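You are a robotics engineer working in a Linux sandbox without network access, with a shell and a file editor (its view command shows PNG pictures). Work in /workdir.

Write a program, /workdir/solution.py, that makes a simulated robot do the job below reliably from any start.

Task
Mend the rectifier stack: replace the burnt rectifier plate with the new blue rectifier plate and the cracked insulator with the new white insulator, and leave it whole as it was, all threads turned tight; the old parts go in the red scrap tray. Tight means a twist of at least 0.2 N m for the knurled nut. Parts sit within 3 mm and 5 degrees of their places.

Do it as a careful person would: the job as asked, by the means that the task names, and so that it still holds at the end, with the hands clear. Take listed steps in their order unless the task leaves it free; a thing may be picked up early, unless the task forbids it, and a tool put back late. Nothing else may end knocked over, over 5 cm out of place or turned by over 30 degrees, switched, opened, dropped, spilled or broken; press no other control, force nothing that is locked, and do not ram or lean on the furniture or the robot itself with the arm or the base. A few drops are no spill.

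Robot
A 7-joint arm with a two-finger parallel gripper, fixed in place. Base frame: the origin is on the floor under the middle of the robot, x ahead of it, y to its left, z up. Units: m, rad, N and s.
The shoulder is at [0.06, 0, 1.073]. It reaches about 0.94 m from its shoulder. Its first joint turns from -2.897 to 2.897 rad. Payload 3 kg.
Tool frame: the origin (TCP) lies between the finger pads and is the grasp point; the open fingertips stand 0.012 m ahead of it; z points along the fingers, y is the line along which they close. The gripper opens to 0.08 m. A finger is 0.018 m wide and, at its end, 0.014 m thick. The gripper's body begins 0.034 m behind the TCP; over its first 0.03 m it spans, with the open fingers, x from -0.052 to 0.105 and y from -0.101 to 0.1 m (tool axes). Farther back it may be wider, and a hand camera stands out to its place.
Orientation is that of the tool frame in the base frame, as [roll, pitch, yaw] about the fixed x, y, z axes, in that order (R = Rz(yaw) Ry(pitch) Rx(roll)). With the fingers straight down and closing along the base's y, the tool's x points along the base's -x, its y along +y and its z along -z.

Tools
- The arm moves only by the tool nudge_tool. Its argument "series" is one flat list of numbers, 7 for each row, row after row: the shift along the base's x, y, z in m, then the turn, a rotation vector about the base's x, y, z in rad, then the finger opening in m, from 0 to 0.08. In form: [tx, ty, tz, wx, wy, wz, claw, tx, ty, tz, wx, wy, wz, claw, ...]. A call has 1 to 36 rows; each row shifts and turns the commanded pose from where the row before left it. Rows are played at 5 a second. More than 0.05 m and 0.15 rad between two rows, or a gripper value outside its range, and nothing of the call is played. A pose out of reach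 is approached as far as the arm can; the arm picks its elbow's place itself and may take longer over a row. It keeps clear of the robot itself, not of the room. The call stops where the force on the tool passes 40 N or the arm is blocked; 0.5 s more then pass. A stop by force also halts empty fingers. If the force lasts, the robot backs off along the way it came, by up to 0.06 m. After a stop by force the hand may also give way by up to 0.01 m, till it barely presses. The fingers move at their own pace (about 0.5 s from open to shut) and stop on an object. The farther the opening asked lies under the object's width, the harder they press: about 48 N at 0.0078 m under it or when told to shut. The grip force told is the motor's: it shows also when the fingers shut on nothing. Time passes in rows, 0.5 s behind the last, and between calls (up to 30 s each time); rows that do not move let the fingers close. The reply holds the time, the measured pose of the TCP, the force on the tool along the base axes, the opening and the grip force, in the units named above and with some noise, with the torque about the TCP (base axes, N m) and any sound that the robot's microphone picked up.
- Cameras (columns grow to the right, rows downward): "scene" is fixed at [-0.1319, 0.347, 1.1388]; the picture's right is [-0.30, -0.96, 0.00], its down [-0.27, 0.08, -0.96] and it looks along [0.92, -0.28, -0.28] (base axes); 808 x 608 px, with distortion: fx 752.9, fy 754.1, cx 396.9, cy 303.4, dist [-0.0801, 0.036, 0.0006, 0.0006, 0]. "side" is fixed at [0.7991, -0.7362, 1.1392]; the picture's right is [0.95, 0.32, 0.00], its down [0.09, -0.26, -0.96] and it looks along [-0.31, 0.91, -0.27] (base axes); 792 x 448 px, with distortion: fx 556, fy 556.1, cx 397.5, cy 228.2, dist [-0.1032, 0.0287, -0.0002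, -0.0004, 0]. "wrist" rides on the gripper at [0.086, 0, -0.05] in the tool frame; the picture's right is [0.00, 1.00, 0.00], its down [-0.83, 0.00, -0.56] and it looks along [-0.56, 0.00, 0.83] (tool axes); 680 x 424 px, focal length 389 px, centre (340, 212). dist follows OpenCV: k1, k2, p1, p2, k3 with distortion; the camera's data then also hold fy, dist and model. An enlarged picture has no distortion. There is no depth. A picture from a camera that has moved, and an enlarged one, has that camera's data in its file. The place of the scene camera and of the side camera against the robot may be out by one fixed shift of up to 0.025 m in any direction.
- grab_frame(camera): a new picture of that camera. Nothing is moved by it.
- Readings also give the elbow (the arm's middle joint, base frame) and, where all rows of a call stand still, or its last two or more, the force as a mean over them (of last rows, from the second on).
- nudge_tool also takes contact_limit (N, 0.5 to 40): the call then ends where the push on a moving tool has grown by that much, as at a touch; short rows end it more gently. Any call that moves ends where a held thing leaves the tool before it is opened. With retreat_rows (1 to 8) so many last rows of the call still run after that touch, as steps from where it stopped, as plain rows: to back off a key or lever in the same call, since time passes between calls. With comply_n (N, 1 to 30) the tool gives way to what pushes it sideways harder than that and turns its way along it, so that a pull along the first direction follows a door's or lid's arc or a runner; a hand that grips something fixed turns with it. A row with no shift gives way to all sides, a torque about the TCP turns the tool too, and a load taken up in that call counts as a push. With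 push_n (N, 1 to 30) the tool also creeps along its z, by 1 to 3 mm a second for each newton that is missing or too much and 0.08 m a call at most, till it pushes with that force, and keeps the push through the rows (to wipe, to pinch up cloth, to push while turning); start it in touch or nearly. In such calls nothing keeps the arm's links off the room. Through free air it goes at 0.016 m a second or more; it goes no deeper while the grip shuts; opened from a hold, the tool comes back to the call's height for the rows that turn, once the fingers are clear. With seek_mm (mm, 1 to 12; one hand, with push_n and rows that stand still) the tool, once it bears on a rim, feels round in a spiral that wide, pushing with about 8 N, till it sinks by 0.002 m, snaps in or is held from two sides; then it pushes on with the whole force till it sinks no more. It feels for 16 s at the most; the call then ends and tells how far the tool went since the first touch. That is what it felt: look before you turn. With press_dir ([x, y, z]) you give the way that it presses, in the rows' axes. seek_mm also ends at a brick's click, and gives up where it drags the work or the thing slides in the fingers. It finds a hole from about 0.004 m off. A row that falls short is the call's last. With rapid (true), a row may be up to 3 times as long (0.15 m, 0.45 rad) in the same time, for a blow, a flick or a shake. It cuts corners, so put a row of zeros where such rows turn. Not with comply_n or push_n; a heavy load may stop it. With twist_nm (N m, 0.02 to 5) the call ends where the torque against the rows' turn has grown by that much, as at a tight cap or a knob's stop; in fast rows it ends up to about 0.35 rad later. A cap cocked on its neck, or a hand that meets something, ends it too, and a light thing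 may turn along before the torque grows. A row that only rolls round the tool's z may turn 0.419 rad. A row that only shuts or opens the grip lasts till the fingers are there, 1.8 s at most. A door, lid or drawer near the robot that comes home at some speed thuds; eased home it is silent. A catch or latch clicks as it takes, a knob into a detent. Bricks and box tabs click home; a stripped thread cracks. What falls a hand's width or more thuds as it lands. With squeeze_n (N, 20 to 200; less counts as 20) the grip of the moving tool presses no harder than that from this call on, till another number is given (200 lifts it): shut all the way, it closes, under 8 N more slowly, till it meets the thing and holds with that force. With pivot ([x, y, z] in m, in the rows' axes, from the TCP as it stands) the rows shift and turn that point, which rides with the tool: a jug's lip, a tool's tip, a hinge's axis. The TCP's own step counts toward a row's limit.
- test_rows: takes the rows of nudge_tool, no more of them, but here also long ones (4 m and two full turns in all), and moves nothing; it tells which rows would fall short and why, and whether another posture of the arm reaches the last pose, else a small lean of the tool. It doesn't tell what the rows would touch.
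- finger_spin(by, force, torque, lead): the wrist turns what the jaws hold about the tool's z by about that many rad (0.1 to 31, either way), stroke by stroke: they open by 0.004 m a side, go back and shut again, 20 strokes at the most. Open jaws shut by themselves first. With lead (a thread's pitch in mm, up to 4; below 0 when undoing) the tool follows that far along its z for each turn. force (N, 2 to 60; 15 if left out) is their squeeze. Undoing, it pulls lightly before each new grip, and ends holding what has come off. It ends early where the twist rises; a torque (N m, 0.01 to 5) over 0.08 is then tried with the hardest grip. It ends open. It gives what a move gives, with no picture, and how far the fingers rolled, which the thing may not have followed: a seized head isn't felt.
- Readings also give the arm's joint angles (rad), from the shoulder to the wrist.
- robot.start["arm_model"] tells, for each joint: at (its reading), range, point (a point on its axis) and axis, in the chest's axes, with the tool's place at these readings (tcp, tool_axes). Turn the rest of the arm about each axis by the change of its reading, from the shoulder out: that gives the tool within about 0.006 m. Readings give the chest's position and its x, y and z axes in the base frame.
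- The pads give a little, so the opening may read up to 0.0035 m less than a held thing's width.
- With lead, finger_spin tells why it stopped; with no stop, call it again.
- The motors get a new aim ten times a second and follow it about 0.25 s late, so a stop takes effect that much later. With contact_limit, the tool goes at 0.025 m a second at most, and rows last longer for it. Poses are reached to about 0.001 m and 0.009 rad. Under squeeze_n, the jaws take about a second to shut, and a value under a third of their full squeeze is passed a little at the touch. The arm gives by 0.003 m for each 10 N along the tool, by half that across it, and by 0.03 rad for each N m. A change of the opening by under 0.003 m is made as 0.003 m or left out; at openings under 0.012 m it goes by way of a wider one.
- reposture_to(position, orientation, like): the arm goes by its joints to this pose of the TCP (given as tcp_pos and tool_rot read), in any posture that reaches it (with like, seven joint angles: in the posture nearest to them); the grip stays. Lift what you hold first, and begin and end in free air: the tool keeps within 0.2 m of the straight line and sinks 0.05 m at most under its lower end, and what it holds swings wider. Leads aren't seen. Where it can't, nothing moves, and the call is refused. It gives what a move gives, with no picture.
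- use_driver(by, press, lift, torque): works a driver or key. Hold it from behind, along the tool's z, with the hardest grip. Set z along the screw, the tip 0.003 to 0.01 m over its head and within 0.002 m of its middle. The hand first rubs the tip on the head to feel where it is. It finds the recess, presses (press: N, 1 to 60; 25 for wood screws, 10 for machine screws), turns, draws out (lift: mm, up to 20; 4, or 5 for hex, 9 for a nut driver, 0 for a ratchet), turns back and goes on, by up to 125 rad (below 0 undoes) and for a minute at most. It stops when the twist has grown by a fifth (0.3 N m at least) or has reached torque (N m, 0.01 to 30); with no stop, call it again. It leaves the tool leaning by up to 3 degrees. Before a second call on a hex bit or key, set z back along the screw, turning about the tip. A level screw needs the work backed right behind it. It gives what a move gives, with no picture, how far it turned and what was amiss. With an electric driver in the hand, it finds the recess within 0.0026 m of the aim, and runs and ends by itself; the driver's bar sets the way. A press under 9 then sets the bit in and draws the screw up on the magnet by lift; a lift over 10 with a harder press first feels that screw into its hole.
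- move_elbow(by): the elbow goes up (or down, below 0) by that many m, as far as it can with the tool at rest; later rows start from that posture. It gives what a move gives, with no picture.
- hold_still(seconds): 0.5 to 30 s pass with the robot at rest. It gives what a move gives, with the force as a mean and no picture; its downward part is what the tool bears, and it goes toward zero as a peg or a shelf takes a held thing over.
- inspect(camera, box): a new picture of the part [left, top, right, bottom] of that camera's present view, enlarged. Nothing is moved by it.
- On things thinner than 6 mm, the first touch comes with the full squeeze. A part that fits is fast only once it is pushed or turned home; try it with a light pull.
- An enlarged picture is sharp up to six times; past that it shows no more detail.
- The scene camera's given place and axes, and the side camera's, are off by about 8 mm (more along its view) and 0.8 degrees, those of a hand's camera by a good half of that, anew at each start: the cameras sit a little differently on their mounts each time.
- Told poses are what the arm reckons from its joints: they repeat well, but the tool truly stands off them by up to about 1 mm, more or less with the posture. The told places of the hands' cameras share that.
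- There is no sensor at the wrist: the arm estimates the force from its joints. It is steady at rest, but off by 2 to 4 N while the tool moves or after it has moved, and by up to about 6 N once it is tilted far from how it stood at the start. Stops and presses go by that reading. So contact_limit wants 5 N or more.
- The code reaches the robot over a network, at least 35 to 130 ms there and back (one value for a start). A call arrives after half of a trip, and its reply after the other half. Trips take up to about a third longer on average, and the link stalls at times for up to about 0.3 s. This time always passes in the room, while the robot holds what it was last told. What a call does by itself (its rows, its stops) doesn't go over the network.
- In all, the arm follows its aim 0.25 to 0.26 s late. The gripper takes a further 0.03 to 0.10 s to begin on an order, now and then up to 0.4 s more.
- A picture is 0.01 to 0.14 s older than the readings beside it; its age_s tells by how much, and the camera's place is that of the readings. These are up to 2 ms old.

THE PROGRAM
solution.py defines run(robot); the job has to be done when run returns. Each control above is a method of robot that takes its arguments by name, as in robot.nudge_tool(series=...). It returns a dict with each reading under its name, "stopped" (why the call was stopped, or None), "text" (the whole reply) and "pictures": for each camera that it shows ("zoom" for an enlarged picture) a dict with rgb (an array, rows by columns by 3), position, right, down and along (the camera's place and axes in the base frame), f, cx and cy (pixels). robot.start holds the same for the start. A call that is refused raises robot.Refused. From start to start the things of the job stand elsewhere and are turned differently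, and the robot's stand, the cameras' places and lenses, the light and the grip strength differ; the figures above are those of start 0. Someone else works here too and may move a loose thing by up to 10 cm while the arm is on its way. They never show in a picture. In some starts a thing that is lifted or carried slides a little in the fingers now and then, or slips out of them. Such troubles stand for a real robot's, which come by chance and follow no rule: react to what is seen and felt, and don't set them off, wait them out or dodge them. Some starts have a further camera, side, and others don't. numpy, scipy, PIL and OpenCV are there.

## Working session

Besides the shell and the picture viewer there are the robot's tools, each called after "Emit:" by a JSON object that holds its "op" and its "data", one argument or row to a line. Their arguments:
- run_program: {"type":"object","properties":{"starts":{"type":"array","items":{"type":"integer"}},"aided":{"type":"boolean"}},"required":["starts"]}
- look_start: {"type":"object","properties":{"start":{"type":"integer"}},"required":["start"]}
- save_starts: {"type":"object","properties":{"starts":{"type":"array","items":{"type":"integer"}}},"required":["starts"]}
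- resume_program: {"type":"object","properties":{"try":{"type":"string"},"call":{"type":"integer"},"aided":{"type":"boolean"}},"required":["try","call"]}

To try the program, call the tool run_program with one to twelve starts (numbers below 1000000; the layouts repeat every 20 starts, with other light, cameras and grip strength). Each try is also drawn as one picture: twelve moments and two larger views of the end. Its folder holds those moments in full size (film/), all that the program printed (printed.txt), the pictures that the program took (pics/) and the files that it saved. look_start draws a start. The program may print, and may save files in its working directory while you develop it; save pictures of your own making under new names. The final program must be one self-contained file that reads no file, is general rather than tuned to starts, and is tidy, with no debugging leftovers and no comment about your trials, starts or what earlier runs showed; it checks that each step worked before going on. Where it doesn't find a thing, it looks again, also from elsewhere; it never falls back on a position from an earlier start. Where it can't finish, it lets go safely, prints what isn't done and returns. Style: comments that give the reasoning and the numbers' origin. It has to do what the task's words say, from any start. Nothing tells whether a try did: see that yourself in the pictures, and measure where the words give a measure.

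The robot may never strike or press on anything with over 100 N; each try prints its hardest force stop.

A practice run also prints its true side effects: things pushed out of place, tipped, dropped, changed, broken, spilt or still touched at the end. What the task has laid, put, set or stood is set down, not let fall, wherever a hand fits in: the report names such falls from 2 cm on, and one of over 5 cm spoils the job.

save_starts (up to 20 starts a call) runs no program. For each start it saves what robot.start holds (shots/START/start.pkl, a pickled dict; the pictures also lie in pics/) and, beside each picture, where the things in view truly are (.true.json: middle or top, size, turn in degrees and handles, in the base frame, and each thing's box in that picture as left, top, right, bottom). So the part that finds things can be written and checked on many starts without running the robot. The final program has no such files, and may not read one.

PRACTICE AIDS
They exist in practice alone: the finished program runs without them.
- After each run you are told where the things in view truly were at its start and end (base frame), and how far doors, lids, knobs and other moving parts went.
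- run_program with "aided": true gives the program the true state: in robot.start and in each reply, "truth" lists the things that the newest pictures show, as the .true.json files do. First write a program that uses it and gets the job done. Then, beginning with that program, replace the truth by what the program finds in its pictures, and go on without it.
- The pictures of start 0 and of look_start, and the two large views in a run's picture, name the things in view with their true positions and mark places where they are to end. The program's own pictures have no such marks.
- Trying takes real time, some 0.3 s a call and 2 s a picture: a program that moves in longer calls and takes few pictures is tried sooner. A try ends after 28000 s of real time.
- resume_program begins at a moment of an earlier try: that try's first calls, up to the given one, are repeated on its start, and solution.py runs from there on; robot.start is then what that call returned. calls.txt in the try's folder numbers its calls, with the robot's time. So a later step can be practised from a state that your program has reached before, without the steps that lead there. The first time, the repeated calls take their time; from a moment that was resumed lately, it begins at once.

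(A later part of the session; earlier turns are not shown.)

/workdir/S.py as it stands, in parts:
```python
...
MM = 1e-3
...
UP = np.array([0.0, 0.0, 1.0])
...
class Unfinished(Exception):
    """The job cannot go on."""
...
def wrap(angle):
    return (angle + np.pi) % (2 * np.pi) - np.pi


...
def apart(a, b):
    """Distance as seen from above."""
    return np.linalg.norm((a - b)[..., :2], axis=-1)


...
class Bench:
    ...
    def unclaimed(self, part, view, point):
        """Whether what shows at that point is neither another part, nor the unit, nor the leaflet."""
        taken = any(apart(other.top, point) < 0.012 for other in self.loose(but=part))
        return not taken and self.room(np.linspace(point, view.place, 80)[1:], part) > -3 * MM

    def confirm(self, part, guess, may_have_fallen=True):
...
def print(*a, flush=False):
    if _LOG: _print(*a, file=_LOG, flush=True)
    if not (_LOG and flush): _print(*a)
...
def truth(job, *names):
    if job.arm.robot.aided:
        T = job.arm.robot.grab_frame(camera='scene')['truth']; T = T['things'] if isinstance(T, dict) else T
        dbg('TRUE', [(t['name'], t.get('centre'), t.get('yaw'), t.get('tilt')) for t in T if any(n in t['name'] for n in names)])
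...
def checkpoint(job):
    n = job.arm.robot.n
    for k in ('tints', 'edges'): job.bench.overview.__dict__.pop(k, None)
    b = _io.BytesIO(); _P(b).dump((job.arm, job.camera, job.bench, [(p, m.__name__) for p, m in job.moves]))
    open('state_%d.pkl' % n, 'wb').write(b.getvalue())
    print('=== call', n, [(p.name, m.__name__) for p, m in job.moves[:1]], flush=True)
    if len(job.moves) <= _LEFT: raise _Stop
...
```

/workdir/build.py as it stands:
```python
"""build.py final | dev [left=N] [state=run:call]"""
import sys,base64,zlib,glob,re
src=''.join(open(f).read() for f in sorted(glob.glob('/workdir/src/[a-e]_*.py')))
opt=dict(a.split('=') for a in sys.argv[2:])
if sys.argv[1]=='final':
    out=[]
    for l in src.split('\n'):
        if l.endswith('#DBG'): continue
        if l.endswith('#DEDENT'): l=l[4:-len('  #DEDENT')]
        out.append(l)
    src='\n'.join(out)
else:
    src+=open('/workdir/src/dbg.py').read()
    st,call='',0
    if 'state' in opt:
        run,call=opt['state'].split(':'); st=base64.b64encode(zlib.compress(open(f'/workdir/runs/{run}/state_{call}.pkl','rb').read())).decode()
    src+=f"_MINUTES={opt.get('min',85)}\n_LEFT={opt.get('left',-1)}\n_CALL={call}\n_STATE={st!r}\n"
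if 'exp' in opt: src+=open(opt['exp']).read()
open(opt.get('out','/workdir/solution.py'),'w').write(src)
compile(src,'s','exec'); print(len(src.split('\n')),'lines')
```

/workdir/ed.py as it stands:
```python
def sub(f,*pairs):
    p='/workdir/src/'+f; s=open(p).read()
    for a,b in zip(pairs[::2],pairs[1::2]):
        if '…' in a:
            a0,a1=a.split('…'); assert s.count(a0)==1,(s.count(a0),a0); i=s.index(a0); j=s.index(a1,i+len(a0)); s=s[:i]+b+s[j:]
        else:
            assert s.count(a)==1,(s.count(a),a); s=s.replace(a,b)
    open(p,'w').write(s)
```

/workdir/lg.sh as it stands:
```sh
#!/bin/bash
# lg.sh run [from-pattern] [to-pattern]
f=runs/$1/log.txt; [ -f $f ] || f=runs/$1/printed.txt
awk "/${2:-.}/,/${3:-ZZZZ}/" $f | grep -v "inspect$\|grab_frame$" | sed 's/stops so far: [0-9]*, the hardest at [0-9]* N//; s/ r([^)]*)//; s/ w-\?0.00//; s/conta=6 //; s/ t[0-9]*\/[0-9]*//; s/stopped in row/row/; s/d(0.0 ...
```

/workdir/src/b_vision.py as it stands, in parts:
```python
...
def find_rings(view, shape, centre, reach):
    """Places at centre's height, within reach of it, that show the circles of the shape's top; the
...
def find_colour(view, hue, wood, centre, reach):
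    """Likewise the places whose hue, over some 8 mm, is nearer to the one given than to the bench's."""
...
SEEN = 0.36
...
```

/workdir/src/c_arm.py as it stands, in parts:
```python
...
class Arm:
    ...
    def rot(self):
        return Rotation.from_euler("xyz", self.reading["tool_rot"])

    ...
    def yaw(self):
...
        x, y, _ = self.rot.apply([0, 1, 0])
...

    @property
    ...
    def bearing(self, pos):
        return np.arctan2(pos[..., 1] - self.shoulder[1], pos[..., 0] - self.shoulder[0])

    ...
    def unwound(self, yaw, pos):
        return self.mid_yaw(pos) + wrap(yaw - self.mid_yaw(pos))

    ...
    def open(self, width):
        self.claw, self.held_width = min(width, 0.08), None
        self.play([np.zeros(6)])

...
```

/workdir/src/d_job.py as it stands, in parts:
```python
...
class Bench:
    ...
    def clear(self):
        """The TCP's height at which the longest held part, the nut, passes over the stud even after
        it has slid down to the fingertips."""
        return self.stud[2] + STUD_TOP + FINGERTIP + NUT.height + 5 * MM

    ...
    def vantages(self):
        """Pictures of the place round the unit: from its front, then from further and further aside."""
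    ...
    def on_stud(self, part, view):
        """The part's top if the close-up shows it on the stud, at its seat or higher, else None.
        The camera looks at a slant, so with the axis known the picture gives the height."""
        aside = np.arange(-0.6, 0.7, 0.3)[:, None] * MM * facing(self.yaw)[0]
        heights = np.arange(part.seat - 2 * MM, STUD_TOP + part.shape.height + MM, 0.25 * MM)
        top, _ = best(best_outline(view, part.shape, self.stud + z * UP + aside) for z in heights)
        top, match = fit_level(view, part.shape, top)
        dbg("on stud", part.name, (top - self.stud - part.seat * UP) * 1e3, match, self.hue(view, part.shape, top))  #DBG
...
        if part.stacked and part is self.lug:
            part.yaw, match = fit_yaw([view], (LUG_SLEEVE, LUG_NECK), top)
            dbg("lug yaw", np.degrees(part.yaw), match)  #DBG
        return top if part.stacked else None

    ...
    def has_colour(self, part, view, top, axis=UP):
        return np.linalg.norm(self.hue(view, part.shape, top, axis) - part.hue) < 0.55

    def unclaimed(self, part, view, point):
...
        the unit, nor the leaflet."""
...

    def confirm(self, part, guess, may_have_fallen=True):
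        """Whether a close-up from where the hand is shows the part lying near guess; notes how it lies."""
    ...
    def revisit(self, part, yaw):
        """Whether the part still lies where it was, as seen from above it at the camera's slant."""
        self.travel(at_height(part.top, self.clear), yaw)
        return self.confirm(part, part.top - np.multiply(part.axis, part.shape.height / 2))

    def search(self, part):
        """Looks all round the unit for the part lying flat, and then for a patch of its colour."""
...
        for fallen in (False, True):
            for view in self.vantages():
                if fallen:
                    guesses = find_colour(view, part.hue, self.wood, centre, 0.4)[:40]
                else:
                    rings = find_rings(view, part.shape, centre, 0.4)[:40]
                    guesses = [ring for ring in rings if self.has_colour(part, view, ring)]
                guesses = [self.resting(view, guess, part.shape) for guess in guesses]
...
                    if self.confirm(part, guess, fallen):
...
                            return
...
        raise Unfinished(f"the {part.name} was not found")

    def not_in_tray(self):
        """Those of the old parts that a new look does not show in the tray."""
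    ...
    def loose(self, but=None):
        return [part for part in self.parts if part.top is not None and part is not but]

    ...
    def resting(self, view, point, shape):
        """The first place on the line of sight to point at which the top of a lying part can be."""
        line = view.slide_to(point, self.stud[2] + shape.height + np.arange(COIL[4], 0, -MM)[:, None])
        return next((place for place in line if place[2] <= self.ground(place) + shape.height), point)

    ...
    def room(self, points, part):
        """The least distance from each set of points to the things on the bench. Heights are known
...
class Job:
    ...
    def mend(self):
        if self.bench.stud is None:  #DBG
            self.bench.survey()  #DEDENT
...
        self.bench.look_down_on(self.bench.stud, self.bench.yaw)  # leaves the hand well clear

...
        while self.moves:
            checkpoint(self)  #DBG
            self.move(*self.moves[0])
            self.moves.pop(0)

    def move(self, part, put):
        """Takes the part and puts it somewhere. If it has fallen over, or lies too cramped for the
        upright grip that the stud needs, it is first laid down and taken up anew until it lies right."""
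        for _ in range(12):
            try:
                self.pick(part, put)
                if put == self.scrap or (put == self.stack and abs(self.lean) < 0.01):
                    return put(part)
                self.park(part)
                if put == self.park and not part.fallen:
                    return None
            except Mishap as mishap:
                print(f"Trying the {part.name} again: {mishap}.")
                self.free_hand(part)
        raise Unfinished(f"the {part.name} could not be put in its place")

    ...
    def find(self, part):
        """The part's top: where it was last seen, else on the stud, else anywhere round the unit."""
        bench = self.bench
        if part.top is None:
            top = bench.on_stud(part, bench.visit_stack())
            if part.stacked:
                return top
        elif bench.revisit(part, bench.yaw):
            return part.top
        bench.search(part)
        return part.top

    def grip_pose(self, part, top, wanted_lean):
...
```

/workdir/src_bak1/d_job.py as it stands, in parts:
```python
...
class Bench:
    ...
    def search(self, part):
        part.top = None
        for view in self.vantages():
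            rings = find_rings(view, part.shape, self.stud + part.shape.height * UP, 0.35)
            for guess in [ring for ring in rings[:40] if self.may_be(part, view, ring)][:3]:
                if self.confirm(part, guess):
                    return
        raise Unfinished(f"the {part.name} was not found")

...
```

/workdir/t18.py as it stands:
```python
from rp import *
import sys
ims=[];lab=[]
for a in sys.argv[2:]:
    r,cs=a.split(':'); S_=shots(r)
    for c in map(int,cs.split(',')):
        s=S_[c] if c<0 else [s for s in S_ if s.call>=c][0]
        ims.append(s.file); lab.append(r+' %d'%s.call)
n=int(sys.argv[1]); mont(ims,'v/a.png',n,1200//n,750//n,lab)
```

```bash
cd /workdir && python - <<'E'
from ed import sub
sub('c_arm.py','''        x, y, _ = self.rot.apply([0, 1, 0])
        return self.unwound(np.arctan2(-x, y), self.pos)
''','''        """Counted on past half a turn, the way the last joint is wound."""
        x, y, _ = self.rot.apply([0, 1, 0])
        rough = self.bearing(self.pos) - self.reading["joint angles"][6]
        return rough + wrap(np.arctan2(-x, y) - rough)
''')
sub('d_job.py','''        part.stacked = match > SEEN
''','''        part.stacked = match > SEEN and apart(top, self.stud) < 1.5 * MM and self.has_colour(part, view, top)
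''',
'''        """Whether what shows at that point is neither another part, nor the unit, nor the leaflet."""
        taken = any(apart(other.top, point) < 0.012 for other in self.loose(but=part))
        return not taken and self.room(np.linspace(point, view.place, 80)[1:], part) > -3 * MM
''','''        """Whether what shows at that point is within the arm's reach and is neither another part, nor
        the unit, nor the leaflet."""
        return (np.linalg.norm(point - self.arm.shoulder) < 0.94
                and all(apart(other.top, point) > 0.012 for other in self.loose(but=part))
                and self.room(np.linspace(point, view.place, 80)[1:], part) > -3 * MM)
''',
'''        part.top = None
        centre = self.stud + part.shape.height * UP…    def not_in_tray''','''        centre, tried = self.stud + part.shape.height * UP, []
        for fallen in (False, True):
            for view in self.vantages():
                if fallen:
                    guesses = find_colour(view, part.hue, self.wood, centre, 0.4)[:40]
                else:
                    rings = find_rings(view, part.shape, centre, 0.4)[:40]
                    guesses = [ring for ring in rings if self.has_colour(part, view, ring)]
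                guesses = [self.resting(view, guess, part.shape) for guess in guesses]
                # What has misled from three sides makes way for less likely guesses.
                guesses = [guess for guess in guesses if self.unclaimed(part, view, guess)
                           and sum(apart(guess, other) < 0.02 for other in tried) < 3]
                for guess in guesses[:3]:
                    tried.append(guess)
                    if self.confirm(part, guess, fallen):
                        if self.revisit(part, self.arm.yaw):
                            return
                        break  # the hand has left the vantage
            tried.clear()
        raise Unfinished(f"the {part.name} was not found")

''',
'''        bench.search(part)
        bench.revisit(part, self.arm.yaw)  # tells better how it lies than a look from straight above
''','''        bench.search(part)
''',
'''        while self.moves:
            checkpoint(self)  #DBG
            self.move(*self.moves[0])
            self.moves.pop(0)
            if not self.moves:
                self.moves = [(part, self.scrap) for part in self.bench.not_in_tray()]
        self.bench.look_down_on''','''        self.work_off()
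        self.moves = [(part, self.scrap) for part in self.bench.not_in_tray()]  # the tray may have been moved
        self.work_off()
        self.bench.look_down_on''',
'''    def move(self, part, put):
''','''    def work_off(self):
        while self.moves:
            checkpoint(self)  #DBG
            self.move(*self.moves[0])
            self.moves.pop(0)

    def move(self, part, put):
''')
E
python build.py dev min=100
```

```text
1500 lines
```

```bash
cd /workdir && grep -n "rough = \|def work_off\|tried.clear" src/*.py && python build.py dev min=100 && tail -5 solution.py
```

```text
src/c_arm.py:54:        rough = self.bearing(self.pos) - self.reading["joint angles"][6]
src/d_job.py:253:            tried.clear()
src/d_job.py:362:    def work_off(self):
1500 lines
    except _Stop: print('STOP')
_MINUTES=100
_LEFT=-1
_CALL=0
_STATE=''
```

Emit:
{"op": "run_program", "data": {
  "starts": [140,142,148,149,131,153,158,152,156,145,150,157],
  "aided": true
}}

```text
start 140: the program ran to its end; ended at 938 s after 374 calls; force stops 0; side effects: none; picture: runs/017_start140/film.png
truly, at the start (base frame, m): black terminal lug middle [0.701, 0.114, 0.772], turned -135.0 degrees; blue rectifier plate middle [0.711, 0.124, 0.78], turned -45.0 degrees; copper spacer middle [0.711, 0.124, 0.789], turned -45.0 degrees; blue rectifier plate middle [0.711, 0.124, 0.797], turned -45.0 degrees; copper spacer middle [0.711, 0.124, 0.806], turned -45.0 degrees; blue rectifier plate middle [0.603, -0.027, 0.744], turned -74.0 degrees; copper spacer middle [0.711, 0.124, 0.823], turned -45.0 degrees; blue rectifier plate middle [0.711, 0.124, 0.831], turned -45.0 degrees; red terminal lug middle [0.701, 0.114, 0.84], turned -135.0 degrees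; white insulator middle [0.519, 0.229, 0.744], turned -104.0 degrees; knurled nut middle [0.711, 0.124, 0.859], turned -45.0 degrees; burnt rectifier plate middle [0.711, 0.124, 0.814], turned -45.0 degrees; cracked insulator middle [0.711, 0.124, 0.848], turned -45.0 degrees; scrap top [0.799, 0.007, 0.744], turned -45.0 degrees; grey power unit middle [0.682, 0.152, 0.802], turned -45.0 degrees; red scrap tray middle [0.799, 0.007, 0.754], turned -45.0 degrees
truly, at the end (base frame, m): black terminal lug middle [0.7, 0.113, 0.772], turned -136.0 degrees; blue rectifier plate middle [0.71, 0.122, 0.78], turned -46.0 degrees; copper spacer middle [0.71, 0.122, 0.789], turned -46.0 degrees; blue rectifier plate middle [0.71, 0.122, 0.797], turned -46.0 degrees; copper spacer middle [0.71, 0.122, 0.806], turned -46.0 degrees; blue rectifier plate middle [0.71, 0.122, 0.814], turned -74.0 degrees; copper spacer middle [0.71, 0.122, 0.823], turned -44.0 degrees; blue rectifier plate middle [0.71, 0.122, 0.831], turned -51.0 degrees; red terminal lug middle [0.701, 0.112, 0.84], turned -131.0 degrees; white insulator middle [0.71, 0.123, 0.848], turned -124.0 degrees; knurled nut middle [0.71, 0.122, 0.859], turned 86.0 degrees; burnt rectifier plate middle [0.81, 0.026, 0.748], turned -170.0 degrees; cracked insulator middle [0.765, -0.027, 0.748], turned -46.0 degrees; scrap top [0.801, 0.008, 0.744], turned -45.0 degrees; grey power unit middle [0.682, 0.151, 0.802], turned -46.0 degrees; red scrap tray middle [0.801, 0.008, 0.754], turned -45.0 degrees
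Trying the red terminal lug again: it slipped out of the fingers.
The stack is mended and both old parts lie in the scrap tray.

start 142: the program ran to its end; ended at 1044 s after 474 calls; force stops 0; side effects: none; picture: runs/017_start142/film.png
truly, at the start (base frame, m): black terminal lug middle [0.666, 0.15, 0.772], turned -135.0 degrees; blue rectifier plate middle [0.675, 0.159, 0.78], turned -45.0 degrees; copper spacer middle [0.675, 0.159, 0.789], turned -45.0 degrees; blue rectifier plate middle [0.675, 0.159, 0.797], turned -45.0 degrees; copper spacer middle [0.675, 0.159, 0.806], turned -45.0 degrees; blue rectifier plate middle [0.539, 0.079, 0.744], turned -100.0 degrees; copper spacer middle [0.675, 0.159, 0.823], turned -45.0 degrees; blue rectifier plate middle [0.675, 0.159, 0.831], turned -45.0 degrees; red terminal lug middle [0.666, 0.15, 0.84], turned -135.0 degrees; white insulator middle [0.472, 0.225, 0.744], turned 177.0 degrees; knurled nut middle [0.675, 0.159, 0.859], turned -45.0 degrees; burnt rectifier plate middle [0.675, 0.159, 0.814], turned -45.0 degrees; cracked insulator middle [0.675, 0.159, 0.848], turned -45.0 degrees; scrap top [0.764, 0.042, 0.744], turned -45.0 degrees; grey power unit middle [0.647, 0.187, 0.802], turned -45.0 degrees; leaflet middle [0.809, 0.32, 0.873], turned -44.0 degrees
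truly, at the end (base frame, m): black terminal lug middle [0.665, 0.148, 0.772], turned -135.0 degrees; blue rectifier plate middle [0.675, 0.157, 0.78], turned -45.0 degrees; copper spacer middle [0.675, 0.157, 0.789], turned -45.0 degrees; blue rectifier plate middle [0.675, 0.157, 0.797], turned -45.0 degrees; copper spacer middle [0.675, 0.157, 0.806], turned -45.0 degrees; blue rectifier plate middle [0.675, 0.157, 0.814], turned -101.0 degrees; copper spacer middle [0.675, 0.157, 0.823], turned -57.0 degrees; blue rectifier plate middle [0.675, 0.157, 0.831], turned -45.0 degrees; red terminal lug middle [0.666, 0.148, 0.84], turned -135.0 degrees; white insulator middle [0.675, 0.157, 0.848], turned -174.0 degrees; knurled nut middle [0.675, 0.157, 0.859], turned -68.0 degrees; burnt rectifier plate middle [0.772, 0.063, 0.748], turned -150.0 degrees; cracked insulator middle [0.728, 0.007, 0.748], turned -45.0 degrees; scrap top [0.764, 0.043, 0.744], turned -45.0 degrees; grey power unit middle [0.647, 0.186, 0.802], turned -45.0 degrees; red scrap tray middle [0.764, 0.043, 0.754], turned -45.0 degrees
Trying the copper spacer again: it has shifted in the fingers.
Trying the red terminal lug again: something is in the hand's way.
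Trying the red terminal lug again: it has shifted in the fingers.
Trying the red terminal lug again: it has shifted in the fingers.
Trying the white insulator again: it has shifted in the fingers.
The stack is mended and both old parts lie in the scrap tray.

start 148: the program ran to its end; ended at 849 s after 341 calls; force stops 0; side effects: none; picture: runs/017_start148/film.png
truly, at the start (base frame, m): black terminal lug middle [0.701, 0.114, 0.772], turned -135.0 degrees; blue rectifier plate middle [0.711, 0.124, 0.78], turned -45.0 degrees; copper spacer middle [0.711, 0.124, 0.789], turned -45.0 degrees; blue rectifier plate middle [0.711, 0.124, 0.797], turned -45.0 degrees; copper spacer middle [0.711, 0.124, 0.806], turned -45.0 degrees; blue rectifier plate middle [0.506, 0.035, 0.744], turned 116.0 degrees; copper spacer middle [0.711, 0.124, 0.823], turned -45.0 degrees; blue rectifier plate middle [0.711, 0.124, 0.831], turned -45.0 degrees; red terminal lug middle [0.701, 0.114, 0.84], turned -135.0 degrees; white insulator middle [0.556, 0.25, 0.744], turned -20.0 degrees; knurled nut middle [0.711, 0.124, 0.859], turned -45.0 degrees; burnt rectifier plate middle [0.711, 0.124, 0.814], turned -45.0 degrees; cracked insulator middle [0.711, 0.124, 0.848], turned -45.0 degrees; scrap top [0.799, 0.007, 0.744], turned -45.0 degrees
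truly, at the end (base frame, m): black terminal lug middle [0.701, 0.112, 0.772], turned -136.0 degrees; blue rectifier plate middle [0.71, 0.122, 0.78], turned -46.0 degrees; copper spacer middle [0.71, 0.122, 0.789], turned -46.0 degrees; blue rectifier plate middle [0.71, 0.122, 0.797], turned -46.0 degrees; copper spacer middle [0.71, 0.122, 0.806], turned -46.0 degrees; blue rectifier plate middle [0.711, 0.122, 0.814], turned 117.0 degrees; copper spacer middle [0.711, 0.122, 0.823], turned -45.0 degrees; blue rectifier plate middle [0.71, 0.121, 0.831], turned -45.0 degrees; red terminal lug middle [0.701, 0.112, 0.84], turned -135.0 degrees; white insulator middle [0.71, 0.122, 0.848], turned 14.0 degrees; knurled nut middle [0.71, 0.122, 0.859], turned -73.0 degrees; burnt rectifier plate middle [0.811, 0.026, 0.748], turned -165.0 degrees; cracked insulator middle [0.766, -0.025, 0.748], turned -45.0 degrees; scrap top [0.8, 0.008, 0.744], turned -45.0 degrees; grey power unit middle [0.682, 0.15, 0.802], turned -46.0 degrees; red scrap tray middle [0.8, 0.008, 0.754], turned -45.0 degrees
The stack is mended and both old parts lie in the scrap tray.

start 149: the program ran to its end; ended at 544 s after 187 calls; force stops 0; side effects: none; picture: runs/017_start149/film.png
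truly, at the start (base frame, m): black terminal lug middle [0.736, 0.15, 0.772], turned -135.0 degrees; blue rectifier plate middle [0.746, 0.159, 0.78], turned -45.0 degrees; copper spacer middle [0.746, 0.159, 0.789], turned -45.0 degrees; blue rectifier plate middle [0.746, 0.159, 0.797], turned -45.0 degrees; copper spacer middle [0.746, 0.159, 0.806], turned -45.0 degrees; blue rectifier plate middle [0.674, 0.006, 0.744], turned -140.0 degrees; copper spacer middle [0.746, 0.159, 0.823], turned -45.0 degrees; blue rectifier plate middle [0.746, 0.159, 0.831], turned -45.0 degrees; red terminal lug middle [0.736, 0.15, 0.84], turned -135.0 degrees; white insulator middle [0.641, 0.291, 0.744], turned 20.0 degrees; knurled nut middle [0.746, 0.159, 0.859], turned -45.0 degrees; burnt rectifier plate middle [0.746, 0.159, 0.814], turned -45.0 degrees; cracked insulator middle [0.746, 0.159, 0.848], turned -45.0 degrees; scrap top [0.834, 0.042, 0.744], turned -45.0 degrees
truly, at the end (base frame, m): black terminal lug middle [0.736, 0.149, 0.772], turned -135.0 degrees; blue rectifier plate middle [0.746, 0.159, 0.78], turned -45.0 degrees; copper spacer middle [0.746, 0.159, 0.789], turned -45.0 degrees; blue rectifier plate middle [0.746, 0.159, 0.797], turned -45.0 degrees; copper spacer middle [0.746, 0.159, 0.805], turned -45.0 degrees; blue rectifier plate middle [0.674, 0.006, 0.744], turned -140.0 degrees; copper spacer middle [0.746, 0.159, 0.822], turned -45.0 degrees; blue rectifier plate middle [0.746, 0.159, 0.831], turned -45.0 degrees; red terminal lug middle [0.647, 0.255, 0.749], turned 68.0 degrees; white insulator middle [0.641, 0.291, 0.744], turned 20.0 degrees; knurled nut middle [0.647, 0.099, 0.747], turned -45.0 degrees; burnt rectifier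 plate middle [0.746, 0.159, 0.814], turned -45.0 degrees; cracked insulator middle [0.796, 0.013, 0.748], turned -45.0 degrees; scrap top [0.834, 0.043, 0.744], turned -45.0 degrees; grey power unit middle [0.718, 0.187, 0.802], turned -45.0 degrees; leaflet middle [0.863, 0.326, 0.873], turned -45.0 degrees
Trying the red terminal lug again: it slipped out of the fingers.
Trying the red terminal lug again: it is no longer where it was.
Trying the red terminal lug again: it is no longer where it was.
Trying the red terminal lug again: it is no longer where it was.
Trying the red terminal lug again: it is no longer where it was.
Trying the red terminal lug again: it is no longer where it was.
Trying the red terminal lug again: it is no longer where it was.
Trying the red terminal lug again: it is no longer where it was.
Trying the red terminal lug again: it is no longer where it was.
Trying the red terminal lug again: it is no longer where it was.
Trying the red terminal lug again: it is no longer where it was.
Trying the red terminal lug again: it is no longer where it was.
Stopped: the red terminal lug could not be put in its place.
Not done: park the red terminal lug.
Not done: park the upper blue plate.
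Not done: park the copper spacer.
Not done: scrap the burnt plate.
Not done: stack the new blue plate.
Not done: stack the copper spacer.
Not done: stack the upper blue plate.
Not done: stack the red terminal lug.
Not done: stack the white insulator.
Not done: stack the knurled nut.

start 131: the program ran to its end; ended at 868 s after 349 calls; force stops 0; side effects: none; picture: runs/017_start131/film.png
truly, at the start (base frame, m): black terminal lug middle [0.595, 0.15, 0.772], turned -135.0 degrees; blue rectifier plate middle [0.605, 0.159, 0.78], turned -45.0 degrees; copper spacer middle [0.605, 0.159, 0.789], turned -45.0 degrees; blue rectifier plate middle [0.605, 0.159, 0.797], turned -45.0 degrees; copper spacer middle [0.605, 0.159, 0.806], turned -45.0 degrees; blue rectifier plate middle [0.508, 0.003, 0.744], turned 158.0 degrees; copper spacer middle [0.605, 0.159, 0.823], turned -45.0 degrees; blue rectifier plate middle [0.605, 0.159, 0.831], turned -45.0 degrees; red terminal lug middle [0.595, 0.15, 0.84], turned -135.0 degrees; white insulator middle [0.42, 0.232, 0.744], turned 95.0 degrees; knurled nut middle [0.605, 0.159, 0.859], turned -45.0 degrees; burnt rectifier plate middle [0.605, 0.159, 0.814], turned -45.0 degrees; cracked insulator middle [0.605, 0.159, 0.848], turned -45.0 degrees; scrap top [0.693, 0.042, 0.744], turned -45.0 degrees
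truly, at the end (base frame, m): black terminal lug middle [0.595, 0.149, 0.772], turned -135.0 degrees; blue rectifier plate middle [0.605, 0.158, 0.78], turned -45.0 degrees; copper spacer middle [0.604, 0.158, 0.789], turned -45.0 degrees; blue rectifier plate middle [0.604, 0.158, 0.797], turned -45.0 degrees; copper spacer middle [0.604, 0.158, 0.806], turned -45.0 degrees; blue rectifier plate middle [0.605, 0.158, 0.814], turned -165.0 degrees; copper spacer middle [0.604, 0.158, 0.823], turned -45.0 degrees; blue rectifier plate middle [0.605, 0.158, 0.831], turned -91.0 degrees; red terminal lug middle [0.595, 0.149, 0.84], turned -135.0 degrees; white insulator middle [0.604, 0.158, 0.848], turned 94.0 degrees; knurled nut middle [0.605, 0.158, 0.859], turned -65.0 degrees; burnt rectifier plate middle [0.701, 0.061, 0.748], turned -150.0 degrees; cracked insulator middle [0.658, 0.007, 0.748], turned -44.0 degrees; scrap top [0.693, 0.042, 0.744], turned -45.0 degrees; grey power unit middle [0.576, 0.186, 0.802], turned -45.0 degrees; red scrap tray middle [0.693, 0.042, 0.754], turned -45.0 degrees
The stack is mended and both old parts lie in the scrap tray.

start 153: the program ran to its end; ended at 911 s after 360 calls; force stops 0; side effects: none; picture: runs/017_start153/film.png
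truly, at the start (base frame, m): black terminal lug middle [0.465, 0.626, 0.772], turned -90.0 degrees; blue rectifier plate middle [0.465, 0.64, 0.78], turned 0.0 degrees; copper spacer middle [0.465, 0.64, 0.789], turned 0.0 degrees; blue rectifier plate middle [0.465, 0.64, 0.797], turned 0.0 degrees; copper spacer middle [0.465, 0.64, 0.806], turned 0.0 degrees; blue rectifier plate middle [0.272, 0.652, 0.744], turned -82.0 degrees; copper spacer middle [0.465, 0.64, 0.823], turned 0.0 degrees; blue rectifier plate middle [0.465, 0.64, 0.831], turned 0.0 degrees; red terminal lug middle [0.465, 0.626, 0.84], turned -90.0 degrees; white insulator middle [0.453, 0.547, 0.744], turned -37.0 degrees; knurled nut middle [0.465, 0.64, 0.859], turned 0.0 degrees; burnt rectifier plate middle [0.465, 0.64, 0.814], turned 0.0 degrees; cracked insulator middle [0.465, 0.64, 0.848], turned 0.0 degrees; scrap top [0.61, 0.62, 0.744], turned 0.0 degrees
truly, at the end (base frame, m): black terminal lug middle [0.465, 0.625, 0.772], turned -91.0 degrees; blue rectifier plate middle [0.466, 0.639, 0.78], turned -1.0 degrees; copper spacer middle [0.466, 0.639, 0.789], turned -1.0 degrees; blue rectifier plate middle [0.466, 0.639, 0.797], turned -1.0 degrees; copper spacer middle [0.466, 0.639, 0.806], turned -1.0 degrees; blue rectifier plate middle [0.466, 0.639, 0.814], turned -22.0 degrees; copper spacer middle [0.466, 0.639, 0.823], turned -1.0 degrees; blue rectifier plate middle [0.465, 0.639, 0.831], turned 0.0 degrees; red terminal lug middle [0.465, 0.625, 0.84], turned -90.0 degrees; white insulator middle [0.466, 0.639, 0.848], turned -38.0 degrees; knurled nut middle [0.466, 0.639, 0.859], turned -27.0 degrees; burnt rectifier plate middle [0.615, 0.641, 0.748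], turned 60.0 degrees; cracked insulator middle [0.606, 0.571, 0.748], turned 0.0 degrees; scrap top [0.611, 0.62, 0.744], turned 0.0 degrees; grey power unit middle [0.426, 0.639, 0.802], turned -1.0 degrees; red scrap tray middle [0.611, 0.62, 0.754], turned 0.0 degrees
The stack is mended and both old parts lie in the scrap tray.

start 158: the program ran to its end; ended at 886 s after 375 calls; force stops 0; side effects: none; picture: runs/017_start158/film.png
truly, at the start (base frame, m): black terminal lug middle [0.736, 0.291, 0.772], turned -135.0 degrees; blue rectifier plate middle [0.746, 0.301, 0.78], turned -45.0 degrees; copper spacer middle [0.746, 0.301, 0.789], turned -45.0 degrees; blue rectifier plate middle [0.746, 0.301, 0.797], turned -45.0 degrees; copper spacer middle [0.746, 0.301, 0.806], turned -45.0 degrees; blue rectifier plate middle [0.604, 0.159, 0.744], turned 73.0 degrees; copper spacer middle [0.746, 0.301, 0.823], turned -45.0 degrees; blue rectifier plate middle [0.746, 0.301, 0.831], turned -45.0 degrees; red terminal lug middle [0.736, 0.291, 0.84], turned -135.0 degrees; white insulator middle [0.507, 0.352, 0.744], turned -21.0 degrees; knurled nut middle [0.746, 0.301, 0.859], turned -45.0 degrees; burnt rectifier plate middle [0.746, 0.301, 0.814], turned -45.0 degrees; cracked insulator middle [0.746, 0.301, 0.848], turned -45.0 degrees; scrap top [0.834, 0.184, 0.744], turned -45.0 degrees
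truly, at the end (base frame, m): black terminal lug middle [0.736, 0.289, 0.772], turned -136.0 degrees; blue rectifier plate middle [0.746, 0.299, 0.78], turned -46.0 degrees; copper spacer middle [0.746, 0.299, 0.789], turned -46.0 degrees; blue rectifier plate middle [0.746, 0.299, 0.797], turned -46.0 degrees; copper spacer middle [0.746, 0.299, 0.806], turned -46.0 degrees; blue rectifier plate middle [0.745, 0.299, 0.814], turned 73.0 degrees; copper spacer middle [0.746, 0.299, 0.823], turned -49.0 degrees; blue rectifier plate middle [0.746, 0.299, 0.831], turned -52.0 degrees; red terminal lug middle [0.736, 0.289, 0.84], turned -136.0 degrees; white insulator middle [0.746, 0.299, 0.848], turned -22.0 degrees; knurled nut middle [0.746, 0.299, 0.859], turned -68.0 degrees; burnt rectifier plate middle [0.857, 0.193, 0.748], turned 11.0 degrees; cracked insulator middle [0.801, 0.151, 0.748], turned -45.0 degrees; scrap top [0.834, 0.185, 0.744], turned -45.0 degrees; grey power unit middle [0.718, 0.327, 0.802], turned -46.0 degrees; red scrap tray middle [0.834, 0.185, 0.754], turned -45.0 degrees
Trying the red terminal lug again: it slipped out of the fingers.
The stack is mended and both old parts lie in the scrap tray.

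start 152: the program ran to its end; ended at 896 s after 346 calls; force stops 0; side effects: none; picture: runs/017_start152/film.png
truly, at the start (base frame, m): black terminal lug middle [0.666, 0.221, 0.772], turned -135.0 degrees; blue rectifier plate middle [0.675, 0.23, 0.78], turned -45.0 degrees; copper spacer middle [0.675, 0.23, 0.789], turned -45.0 degrees; blue rectifier plate middle [0.675, 0.23, 0.797], turned -45.0 degrees; copper spacer middle [0.675, 0.23, 0.806], turned -45.0 degrees; blue rectifier plate middle [0.487, 0.238, 0.744], turned -44.0 degrees; copper spacer middle [0.675, 0.23, 0.823], turned -45.0 degrees; blue rectifier plate middle [0.675, 0.23, 0.831], turned -45.0 degrees; red terminal lug middle [0.666, 0.221, 0.84], turned -135.0 degrees; white insulator middle [0.492, 0.322, 0.744], turned 38.0 degrees; knurled nut middle [0.675, 0.23, 0.859], turned -45.0 degrees; burnt rectifier plate middle [0.675, 0.23, 0.814], turned -45.0 degrees; cracked insulator middle [0.675, 0.23, 0.848], turned -45.0 degrees; scrap top [0.764, 0.113, 0.744], turned -45.0 degrees
truly, at the end (base frame, m): black terminal lug middle [0.664, 0.218, 0.772], turned -136.0 degrees; blue rectifier plate middle [0.674, 0.227, 0.78], turned -46.0 degrees; copper spacer middle [0.674, 0.227, 0.789], turned -46.0 degrees; blue rectifier plate middle [0.674, 0.227, 0.797], turned -46.0 degrees; copper spacer middle [0.674, 0.227, 0.806], turned -46.0 degrees; blue rectifier plate middle [0.675, 0.227, 0.814], turned -46.0 degrees; copper spacer middle [0.675, 0.227, 0.823], turned -46.0 degrees; blue rectifier plate middle [0.675, 0.227, 0.831], turned -47.0 degrees; red terminal lug middle [0.665, 0.218, 0.84], turned -134.0 degrees; white insulator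 middle [0.674, 0.227, 0.848], turned 42.0 degrees; knurled nut middle [0.674, 0.227, 0.859], turned -72.0 degrees; burnt rectifier plate middle [0.777, 0.128, 0.748], turned -165.0 degrees; cracked insulator middle [0.73, 0.079, 0.748], turned -45.0 degrees; scrap top [0.764, 0.114, 0.744], turned -45.0 degrees; grey power unit middle [0.646, 0.256, 0.802], turned -46.0 degrees; red scrap tray middle [0.764, 0.114, 0.754], turned -45.0 degrees
The stack is mended and both old parts lie in the scrap tray.

start 156: the program ran to its end; ended at 921 s after 360 calls; force stops 0; side effects: none; picture: runs/017_start156/film.png
truly, at the start (base frame, m): black terminal lug middle [0.63, 0.256, 0.772], turned -135.0 degrees; blue rectifier plate middle [0.64, 0.265, 0.78], turned -45.0 degrees; copper spacer middle [0.64, 0.265, 0.789], turned -45.0 degrees; blue rectifier plate middle [0.64, 0.265, 0.797], turned -45.0 degrees; copper spacer middle [0.64, 0.265, 0.806], turned -45.0 degrees; blue rectifier plate middle [0.532, 0.227, 0.744], turned 104.0 degrees; copper spacer middle [0.64, 0.265, 0.823], turned -45.0 degrees; blue rectifier plate middle [0.64, 0.265, 0.831], turned -45.0 degrees; red terminal lug middle [0.63, 0.256, 0.84], turned -135.0 degrees; white insulator middle [0.366, 0.207, 0.744], turned 145.0 degrees; knurled nut middle [0.64, 0.265, 0.859], turned -45.0 degrees; burnt rectifier plate middle [0.64, 0.265, 0.814], turned -45.0 degrees; cracked insulator middle [0.64, 0.265, 0.848], turned -45.0 degrees; scrap top [0.728, 0.148, 0.744], turned -45.0 degrees
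truly, at the end (base frame, m): black terminal lug middle [0.63, 0.254, 0.772], turned -135.0 degrees; blue rectifier plate middle [0.64, 0.264, 0.78], turned -45.0 degrees; copper spacer middle [0.64, 0.264, 0.789], turned -45.0 degrees; blue rectifier plate middle [0.64, 0.264, 0.797], turned -45.0 degrees; copper spacer middle [0.64, 0.264, 0.806], turned -45.0 degrees; blue rectifier plate middle [0.64, 0.264, 0.814], turned 61.0 degrees; copper spacer middle [0.64, 0.264, 0.823], turned -45.0 degrees; blue rectifier plate middle [0.64, 0.264, 0.831], turned -45.0 degrees; red terminal lug middle [0.63, 0.255, 0.84], turned -135.0 degrees; white insulator middle [0.64, 0.264, 0.848], turned 145.0 degrees; knurled nut middle [0.64, 0.264, 0.859], turned -60.0 degrees; burnt rectifier plate middle [0.75, 0.158, 0.748], turned 60.0 degrees; cracked insulator middle [0.695, 0.113, 0.748], turned -46.0 degrees; scrap top [0.73, 0.149, 0.744], turned -45.0 degrees; grey power unit middle [0.612, 0.292, 0.802], turned -45.0 degrees; red scrap tray middle [0.73, 0.149, 0.754], turned -45.0 degrees
Trying the new blue plate again: it is no longer where it was.
The stack is mended and both old parts lie in the scrap tray.

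start 145: the program ran to its end; ended at 901 s after 360 calls; force stops 0; side effects: none; picture: runs/017_start145/film.png
truly, at the start (base frame, m): black terminal lug middle [0.526, -0.465, 0.772], turned -180.0 degrees; blue rectifier plate middle [0.54, -0.465, 0.78], turned -90.0 degrees; copper spacer middle [0.54, -0.465, 0.789], turned -90.0 degrees; blue rectifier plate middle [0.54, -0.465, 0.797], turned -90.0 degrees; copper spacer middle [0.54, -0.465, 0.806], turned -90.0 degrees; blue rectifier plate middle [0.36, -0.505, 0.744], turned 42.0 degrees; copper spacer middle [0.54, -0.465, 0.823], turned -90.0 degrees; blue rectifier plate middle [0.54, -0.465, 0.831], turned -90.0 degrees; red terminal lug middle [0.526, -0.465, 0.84], turned -180.0 degrees; white insulator middle [0.433, -0.483, 0.744], turned -161.0 degrees; knurled nut middle [0.54, -0.465, 0.859], turned -90.0 degrees; burnt rectifier plate middle [0.54, -0.465, 0.814], turned -90.0 degrees; cracked insulator middle [0.54, -0.465, 0.848], turned -90.0 degrees; scrap top [0.52, -0.61, 0.744], turned -90.0 degrees
truly, at the end (base frame, m): black terminal lug middle [0.526, -0.466, 0.772], turned -180.0 degrees; blue rectifier plate middle [0.54, -0.466, 0.78], turned -90.0 degrees; copper spacer middle [0.54, -0.466, 0.789], turned -90.0 degrees; blue rectifier plate middle [0.54, -0.466, 0.797], turned -90.0 degrees; copper spacer middle [0.54, -0.466, 0.806], turned -90.0 degrees; blue rectifier plate middle [0.54, -0.466, 0.814], turned 42.0 degrees; copper spacer middle [0.54, -0.467, 0.823], turned -73.0 degrees; blue rectifier plate middle [0.54, -0.466, 0.831], turned -90.0 degrees; red terminal lug middle [0.527, -0.467, 0.84], turned -180.0 degrees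; white insulator middle [0.54, -0.466, 0.848], turned -161.0 degrees; knurled nut middle [0.54, -0.466, 0.859], turned -108.0 degrees; burnt rectifier plate middle [0.541, -0.622, 0.748], turned 15.0 degrees; cracked insulator middle [0.47, -0.617, 0.748], turned -89.0 degrees; scrap top [0.519, -0.611, 0.744], turned -90.0 degrees; grey power unit middle [0.54, -0.426, 0.802], turned -90.0 degrees; red scrap tray middle [0.519, -0.611, 0.754], turned -90.0 degrees
Trying the red terminal lug again: it is no longer where it was.
The stack is mended and both old parts lie in the scrap tray.

start 150: the program ran to its end; ended at 878 s after 368 calls; force stops 0; side effects: none; picture: runs/017_start150/film.png
truly, at the start (base frame, m): black terminal lug middle [0.701, 0.185, 0.772], turned -135.0 degrees; blue rectifier plate middle [0.711, 0.194, 0.78], turned -45.0 degrees; copper spacer middle [0.711, 0.194, 0.789], turned -45.0 degrees; blue rectifier plate middle [0.711, 0.194, 0.797], turned -45.0 degrees; copper spacer middle [0.711, 0.194, 0.806], turned -45.0 degrees; blue rectifier plate middle [0.655, 0.033, 0.744], turned -132.0 degrees; copper spacer middle [0.711, 0.194, 0.823], turned -45.0 degrees; blue rectifier plate middle [0.711, 0.194, 0.831], turned -45.0 degrees; red terminal lug middle [0.701, 0.185, 0.84], turned -135.0 degrees; white insulator middle [0.601, 0.166, 0.744], turned -163.0 degrees; knurled nut middle [0.711, 0.194, 0.859], turned -45.0 degrees; burnt rectifier plate middle [0.711, 0.194, 0.814], turned -45.0 degrees; cracked insulator middle [0.711, 0.194, 0.848], turned -45.0 degrees; scrap top [0.799, 0.078, 0.744], turned -45.0 degrees; grey power unit middle [0.682, 0.223, 0.802], turned -45.0 degrees
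truly, at the end (base frame, m): black terminal lug middle [0.701, 0.184, 0.772], turned -135.0 degrees; blue rectifier plate middle [0.711, 0.193, 0.78], turned -45.0 degrees; copper spacer middle [0.711, 0.193, 0.789], turned -45.0 degrees; blue rectifier plate middle [0.711, 0.193, 0.797], turned -45.0 degrees; copper spacer middle [0.711, 0.193, 0.806], turned -45.0 degrees; blue rectifier plate middle [0.711, 0.193, 0.814], turned -132.0 degrees; copper spacer middle [0.711, 0.193, 0.823], turned -9.0 degrees; blue rectifier plate middle [0.711, 0.193, 0.831], turned -45.0 degrees; red terminal lug middle [0.701, 0.184, 0.84], turned -135.0 degrees; white insulator middle [0.711, 0.193, 0.848], turned -155.0 degrees; knurled nut middle [0.711, 0.193, 0.859], turned -67.0 degrees; burnt rectifier plate middle [0.822, 0.087, 0.748], turned 52.0 degrees; cracked insulator middle [0.766, 0.044, 0.748], turned -45.0 degrees; scrap top [0.801, 0.078, 0.744], turned -45.0 degrees; grey power unit middle [0.682, 0.221, 0.802], turned -45.0 degrees; red scrap tray middle [0.801, 0.078, 0.754], turned -45.0 degrees
Trying the copper spacer again: it is no longer where it was.
The stack is mended and both old parts lie in the scrap tray.

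start 157: the program ran to its end; ended at 891 s after 366 calls; force stops 0; side effects: none; picture: runs/017_start157/film.png
truly, at the start (base frame, m): black terminal lug middle [0.666, 0.15, 0.772], turned -135.0 degrees; blue rectifier plate middle [0.675, 0.159, 0.78], turned -45.0 degrees; copper spacer middle [0.675, 0.159, 0.789], turned -45.0 degrees; blue rectifier plate middle [0.675, 0.159, 0.797], turned -45.0 degrees; copper spacer middle [0.675, 0.159, 0.806], turned -45.0 degrees; blue rectifier plate middle [0.581, 0.062, 0.744], turned 138.0 degrees; copper spacer middle [0.675, 0.159, 0.823], turned -45.0 degrees; blue rectifier plate middle [0.675, 0.159, 0.831], turned -45.0 degrees; red terminal lug middle [0.666, 0.15, 0.84], turned -135.0 degrees; white insulator middle [0.495, 0.18, 0.744], turned 85.0 degrees; knurled nut middle [0.675, 0.159, 0.859], turned -45.0 degrees; burnt rectifier plate middle [0.675, 0.159, 0.814], turned -45.0 degrees; cracked insulator middle [0.675, 0.159, 0.848], turned -45.0 degrees; scrap top [0.764, 0.043, 0.744], turned -45.0 degrees; grey power unit middle [0.647, 0.188, 0.802], turned -45.0 degrees; red scrap tray middle [0.764, 0.043, 0.754], turned -45.0 degrees
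truly, at the end (base frame, m): black terminal lug middle [0.666, 0.149, 0.772], turned -135.0 degrees; blue rectifier plate middle [0.675, 0.159, 0.78], turned -45.0 degrees; copper spacer middle [0.675, 0.159, 0.789], turned -45.0 degrees; blue rectifier plate middle [0.675, 0.159, 0.797], turned -45.0 degrees; copper spacer middle [0.675, 0.159, 0.806], turned -45.0 degrees; blue rectifier plate middle [0.675, 0.159, 0.814], turned 138.0 degrees; copper spacer middle [0.675, 0.159, 0.823], turned 17.0 degrees; blue rectifier plate middle [0.675, 0.159, 0.831], turned -58.0 degrees; red terminal lug middle [0.665, 0.15, 0.84], turned -137.0 degrees; white insulator middle [0.675, 0.159, 0.848], turned 84.0 degrees; knurled nut middle [0.675, 0.159, 0.859], turned -70.0 degrees; burnt rectifier plate middle [0.773, 0.061, 0.748], turned -151.0 degrees; cracked insulator middle [0.73, 0.007, 0.748], turned -45.0 degrees; scrap top [0.765, 0.043, 0.744], turned -45.0 degrees; grey power unit middle [0.647, 0.187, 0.802], turned -45.0 degrees; red scrap tray middle [0.765, 0.043, 0.754], turned -45.0 degrees
Trying the copper spacer again: it slipped out of the fingers.
The stack is mended and both old parts lie in the scrap tray.
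```

```bash
cd /workdir; W=170 ./lg.sh 017_start149 "=== .*red term" | head -48; python - <<'E'
import json
for r in ('149',):
    last=None
    for l in open(f'runs/017_start{r}/truth.jsonl'):
        n,T=json.loads(l); T=T['things'] if isinstance(T,dict) else T
        for t in T:
            if 'red term' in t['name']:
                c=(t.get('centre'),t.get('tilt'),t.get('yaw'))
                if c!=last: print(r,n,c)
                last=c
E
python t18.py 2 017_start149:-1,-2,-3,-4
```

```text
=== call 74 [('red terminal lug', 'park')]
>75 5r d(-36.2 161.5 11.9) -> (760.0 172.1 908.9) F(0 -2 -0.8) T-0.02 g34.8/0 
  # stack plate [0.29 0.22 95.30] 0.7561
  # stack tip [0.21 -0.12 124.30] 0.2340
  # on stud red terminal lug [0.0072 -0.0391 -0.2500] 0.4687 [0.1527 -0.9078]
  # lug yaw 45.00 0.5816
  # grip pose red terminal lug 0.0000 [0.0000 0.0340 24.00]
>77 1r d(-14.0 -13.1 -2.6) -> (745.5 159.6 906.2) F(0 -0 -1.1) T0.04 g34.8/0 
>78 19r d(3.1 2.4 -54.1) -> (749.5 161.7 853.1) F(-1 1 1.0) T0.07 g34.8/0 
>79 1r d(0.3 0.9 -1.0) -> (750.3 162.2 852.0) F(-2 1 -0.3) T0.05 g34.8/0 
>80 4r d(-3.0 -2.2 -3.9) -> (747.0 160.1 847.6) F(1 -0 -0.1) T0.10 g34.8/0 
>81 1r d(-0.7 -0.7 0.0) -> (746.7 159.1 848.0) F(0 -1 -0.2) T0.05 g34.8/0 
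>82 1r d(-0.5 -0.0 0.0) -> (745.5 159.8 847.9) F(-0 -1 -0.8) T0.01 g34.8/0 
>83 1r d(0.3 -0.5 0.0) -> (745.6 159.7 847.9) F(-0 -1 -0.6) T-0.01 g34.8/0 
>84 1r squee=40 -> (745.7 159.3 847.8) F(-0 -1 -0.2) T-0.05 g20.3/42 
>85 10r d(0.0 0.0 48.5) -> (745.7 159.1 897.7) F(0 1 -0.7) T-0.08 g20.3/42 
  # park red terminal lug [-0.1344 -0.1344 0.0000] 310 0.0000 0.0000 0.0000
>86 5r d(-189.8 -0.0 -1.4) -> (556.3 158.7 895.6) F(2 -0 -1.5) T-0.02 g9.5/0 heard: thud | row 5: the held thing left the tool
Trying the red terminal lug again: it slipped out of the fingers.
>87 1r -> (556.2 158.3 895.9) F(2 -1 -0.9) T-0.11 g27.5/0 
>88 1r d(0.0 0.0 0.4) -> (556.2 158.3 895.8) F(2 -1 -0.9) T-0.11 g27.5/0 
>89 6r d(203.9 14.9 13.0) -> (759.9 173.8 909.3) F(-2 -1 -1.4) T0.04 g27.5/0 
  # stack plate [-0.06 -0.33 95.30] 0.8064
  # stack tip [-0.02 -0.64 124.30] 0.2209
  # on stud red terminal lug [-0.24 0.12 4.75] 0.1461 [-0.5201 0.3405]
>91 8r d(-172.9 -174.0 163.6) -> (587.0 0.0 1071.9) F(-0 0 -0.5) T0.03 g27.5/0 
>93 3r d(-49.9 89.1 1.0) w0.30 -> (536.5 89.4 1073.1) F(0 -0 -0.4) T0.05 g27.5/0 
>95 6r d(139.7 -139.5 -0.2) w-0.60 -> (677.2 -50.0 1073.9) F(-0 1 -0.9) T-0.06 g27.5/0 
>97 7r d(-267.0 14.5 -1.0) w0.30 -> (410.6 -35.5 1073.3) F(0 1 -0.2) T-0.03 g27.5/0 
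  # confirm red terminal lug [0.6482 0.2459 0.7475] [-0.68 -1.29 0.00] 0.2851 [0.0720 -0.4851]
>100 7r d(176.4 -176.8 -0.4) -> (587.7 -212.9 1072.8) F(0 0 -1.5) T-0.09 g27.5/0 
>102 13r d(-15.9 498.6 0.1) w-1.20 -> (571.6 287.1 1071.8) F(-0 -1 -0.5) T0.03 g27.5/0 
  # confirm red terminal lug [0.6464 0.2360 0.7475] [-0.80 -2.50 0.00] 0.2510 [0.1114 -0.4872]
>105 21r d(257.5 -301.6 1.1) w2.41 -> (830.6 -16.1 1074.3) F(-2 1 -0.6) T-0.06 g27.5/0 
>107 11r d(-243.6 15.9 -1.4) w-1.20 -> (586.5 -0.6 1073.2) F(-1 -1 -1.4) T-0.06 g27.5/0 
  # confirm red terminal lug [0.7984 -0.2017 0.7475] [1.55 -10.41 0.00] 0.2907 [0.2631 -0.2922]
  # fallen [0.7905 -0.2004 0.7528] [0.7054 -0.3127 0.6361] 0.4932 [0.0267 -0.1267]
  # confirm red terminal lug [0.6436 0.2464 0.7475] [2.74 6.66 0.00] 0.2317 [0.0234 -0.0817]
  # fallen [0.6383 0.2438 0.7507] [-0.9281 0.3713 0.0264] 0.6821 [0.1020 -0.5371]
  # lug yaw -134.00 0.2112
>111 8r d(51.8 244.4 -176.9) -> (639.4 243.2 897.5) F(-0 0 -2.0) T-0.02 g27.5/0 
  # confirm red terminal lug [0.6445 0.2417 0.7475] [1.40 -1.64 0.00] 0.3231 [0.0460 -0.1570]
  # fallen [0.6458 0.2411 0.7505] [0.9192 -0.3939 0.0059] 0.6343 [0.1240 -0.6016]
  # lug yaw -108.75 0.1634
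  # grip pose red terminal lug 1.65 [0.3000 0.0340 -78.67]
>113 14r d(1.0 1.0 -1.2) w1.65 -> (640.0 246.4 895.7) F(0 -2 -1.5) T0.05 g33.5/0 
>114 19r d(0.3 -1.6 -92.5) -> (640.5 244.2 802.4) F(-1 -1 0.1) T0.04 g33.5/0 
  # last look red terminal lug [0.6454 0.2402 0.7505] [-0.4155 -0.8639 0.0000] 0.0433
149 1 ([0.736, 0.15, 0.84], 0, -135.0)
149 45 ([0.736, 0.149, 0.839], 0, -135.0)
149 90 ([0.647, 0.255, 0.749], 90, 68.0)
```

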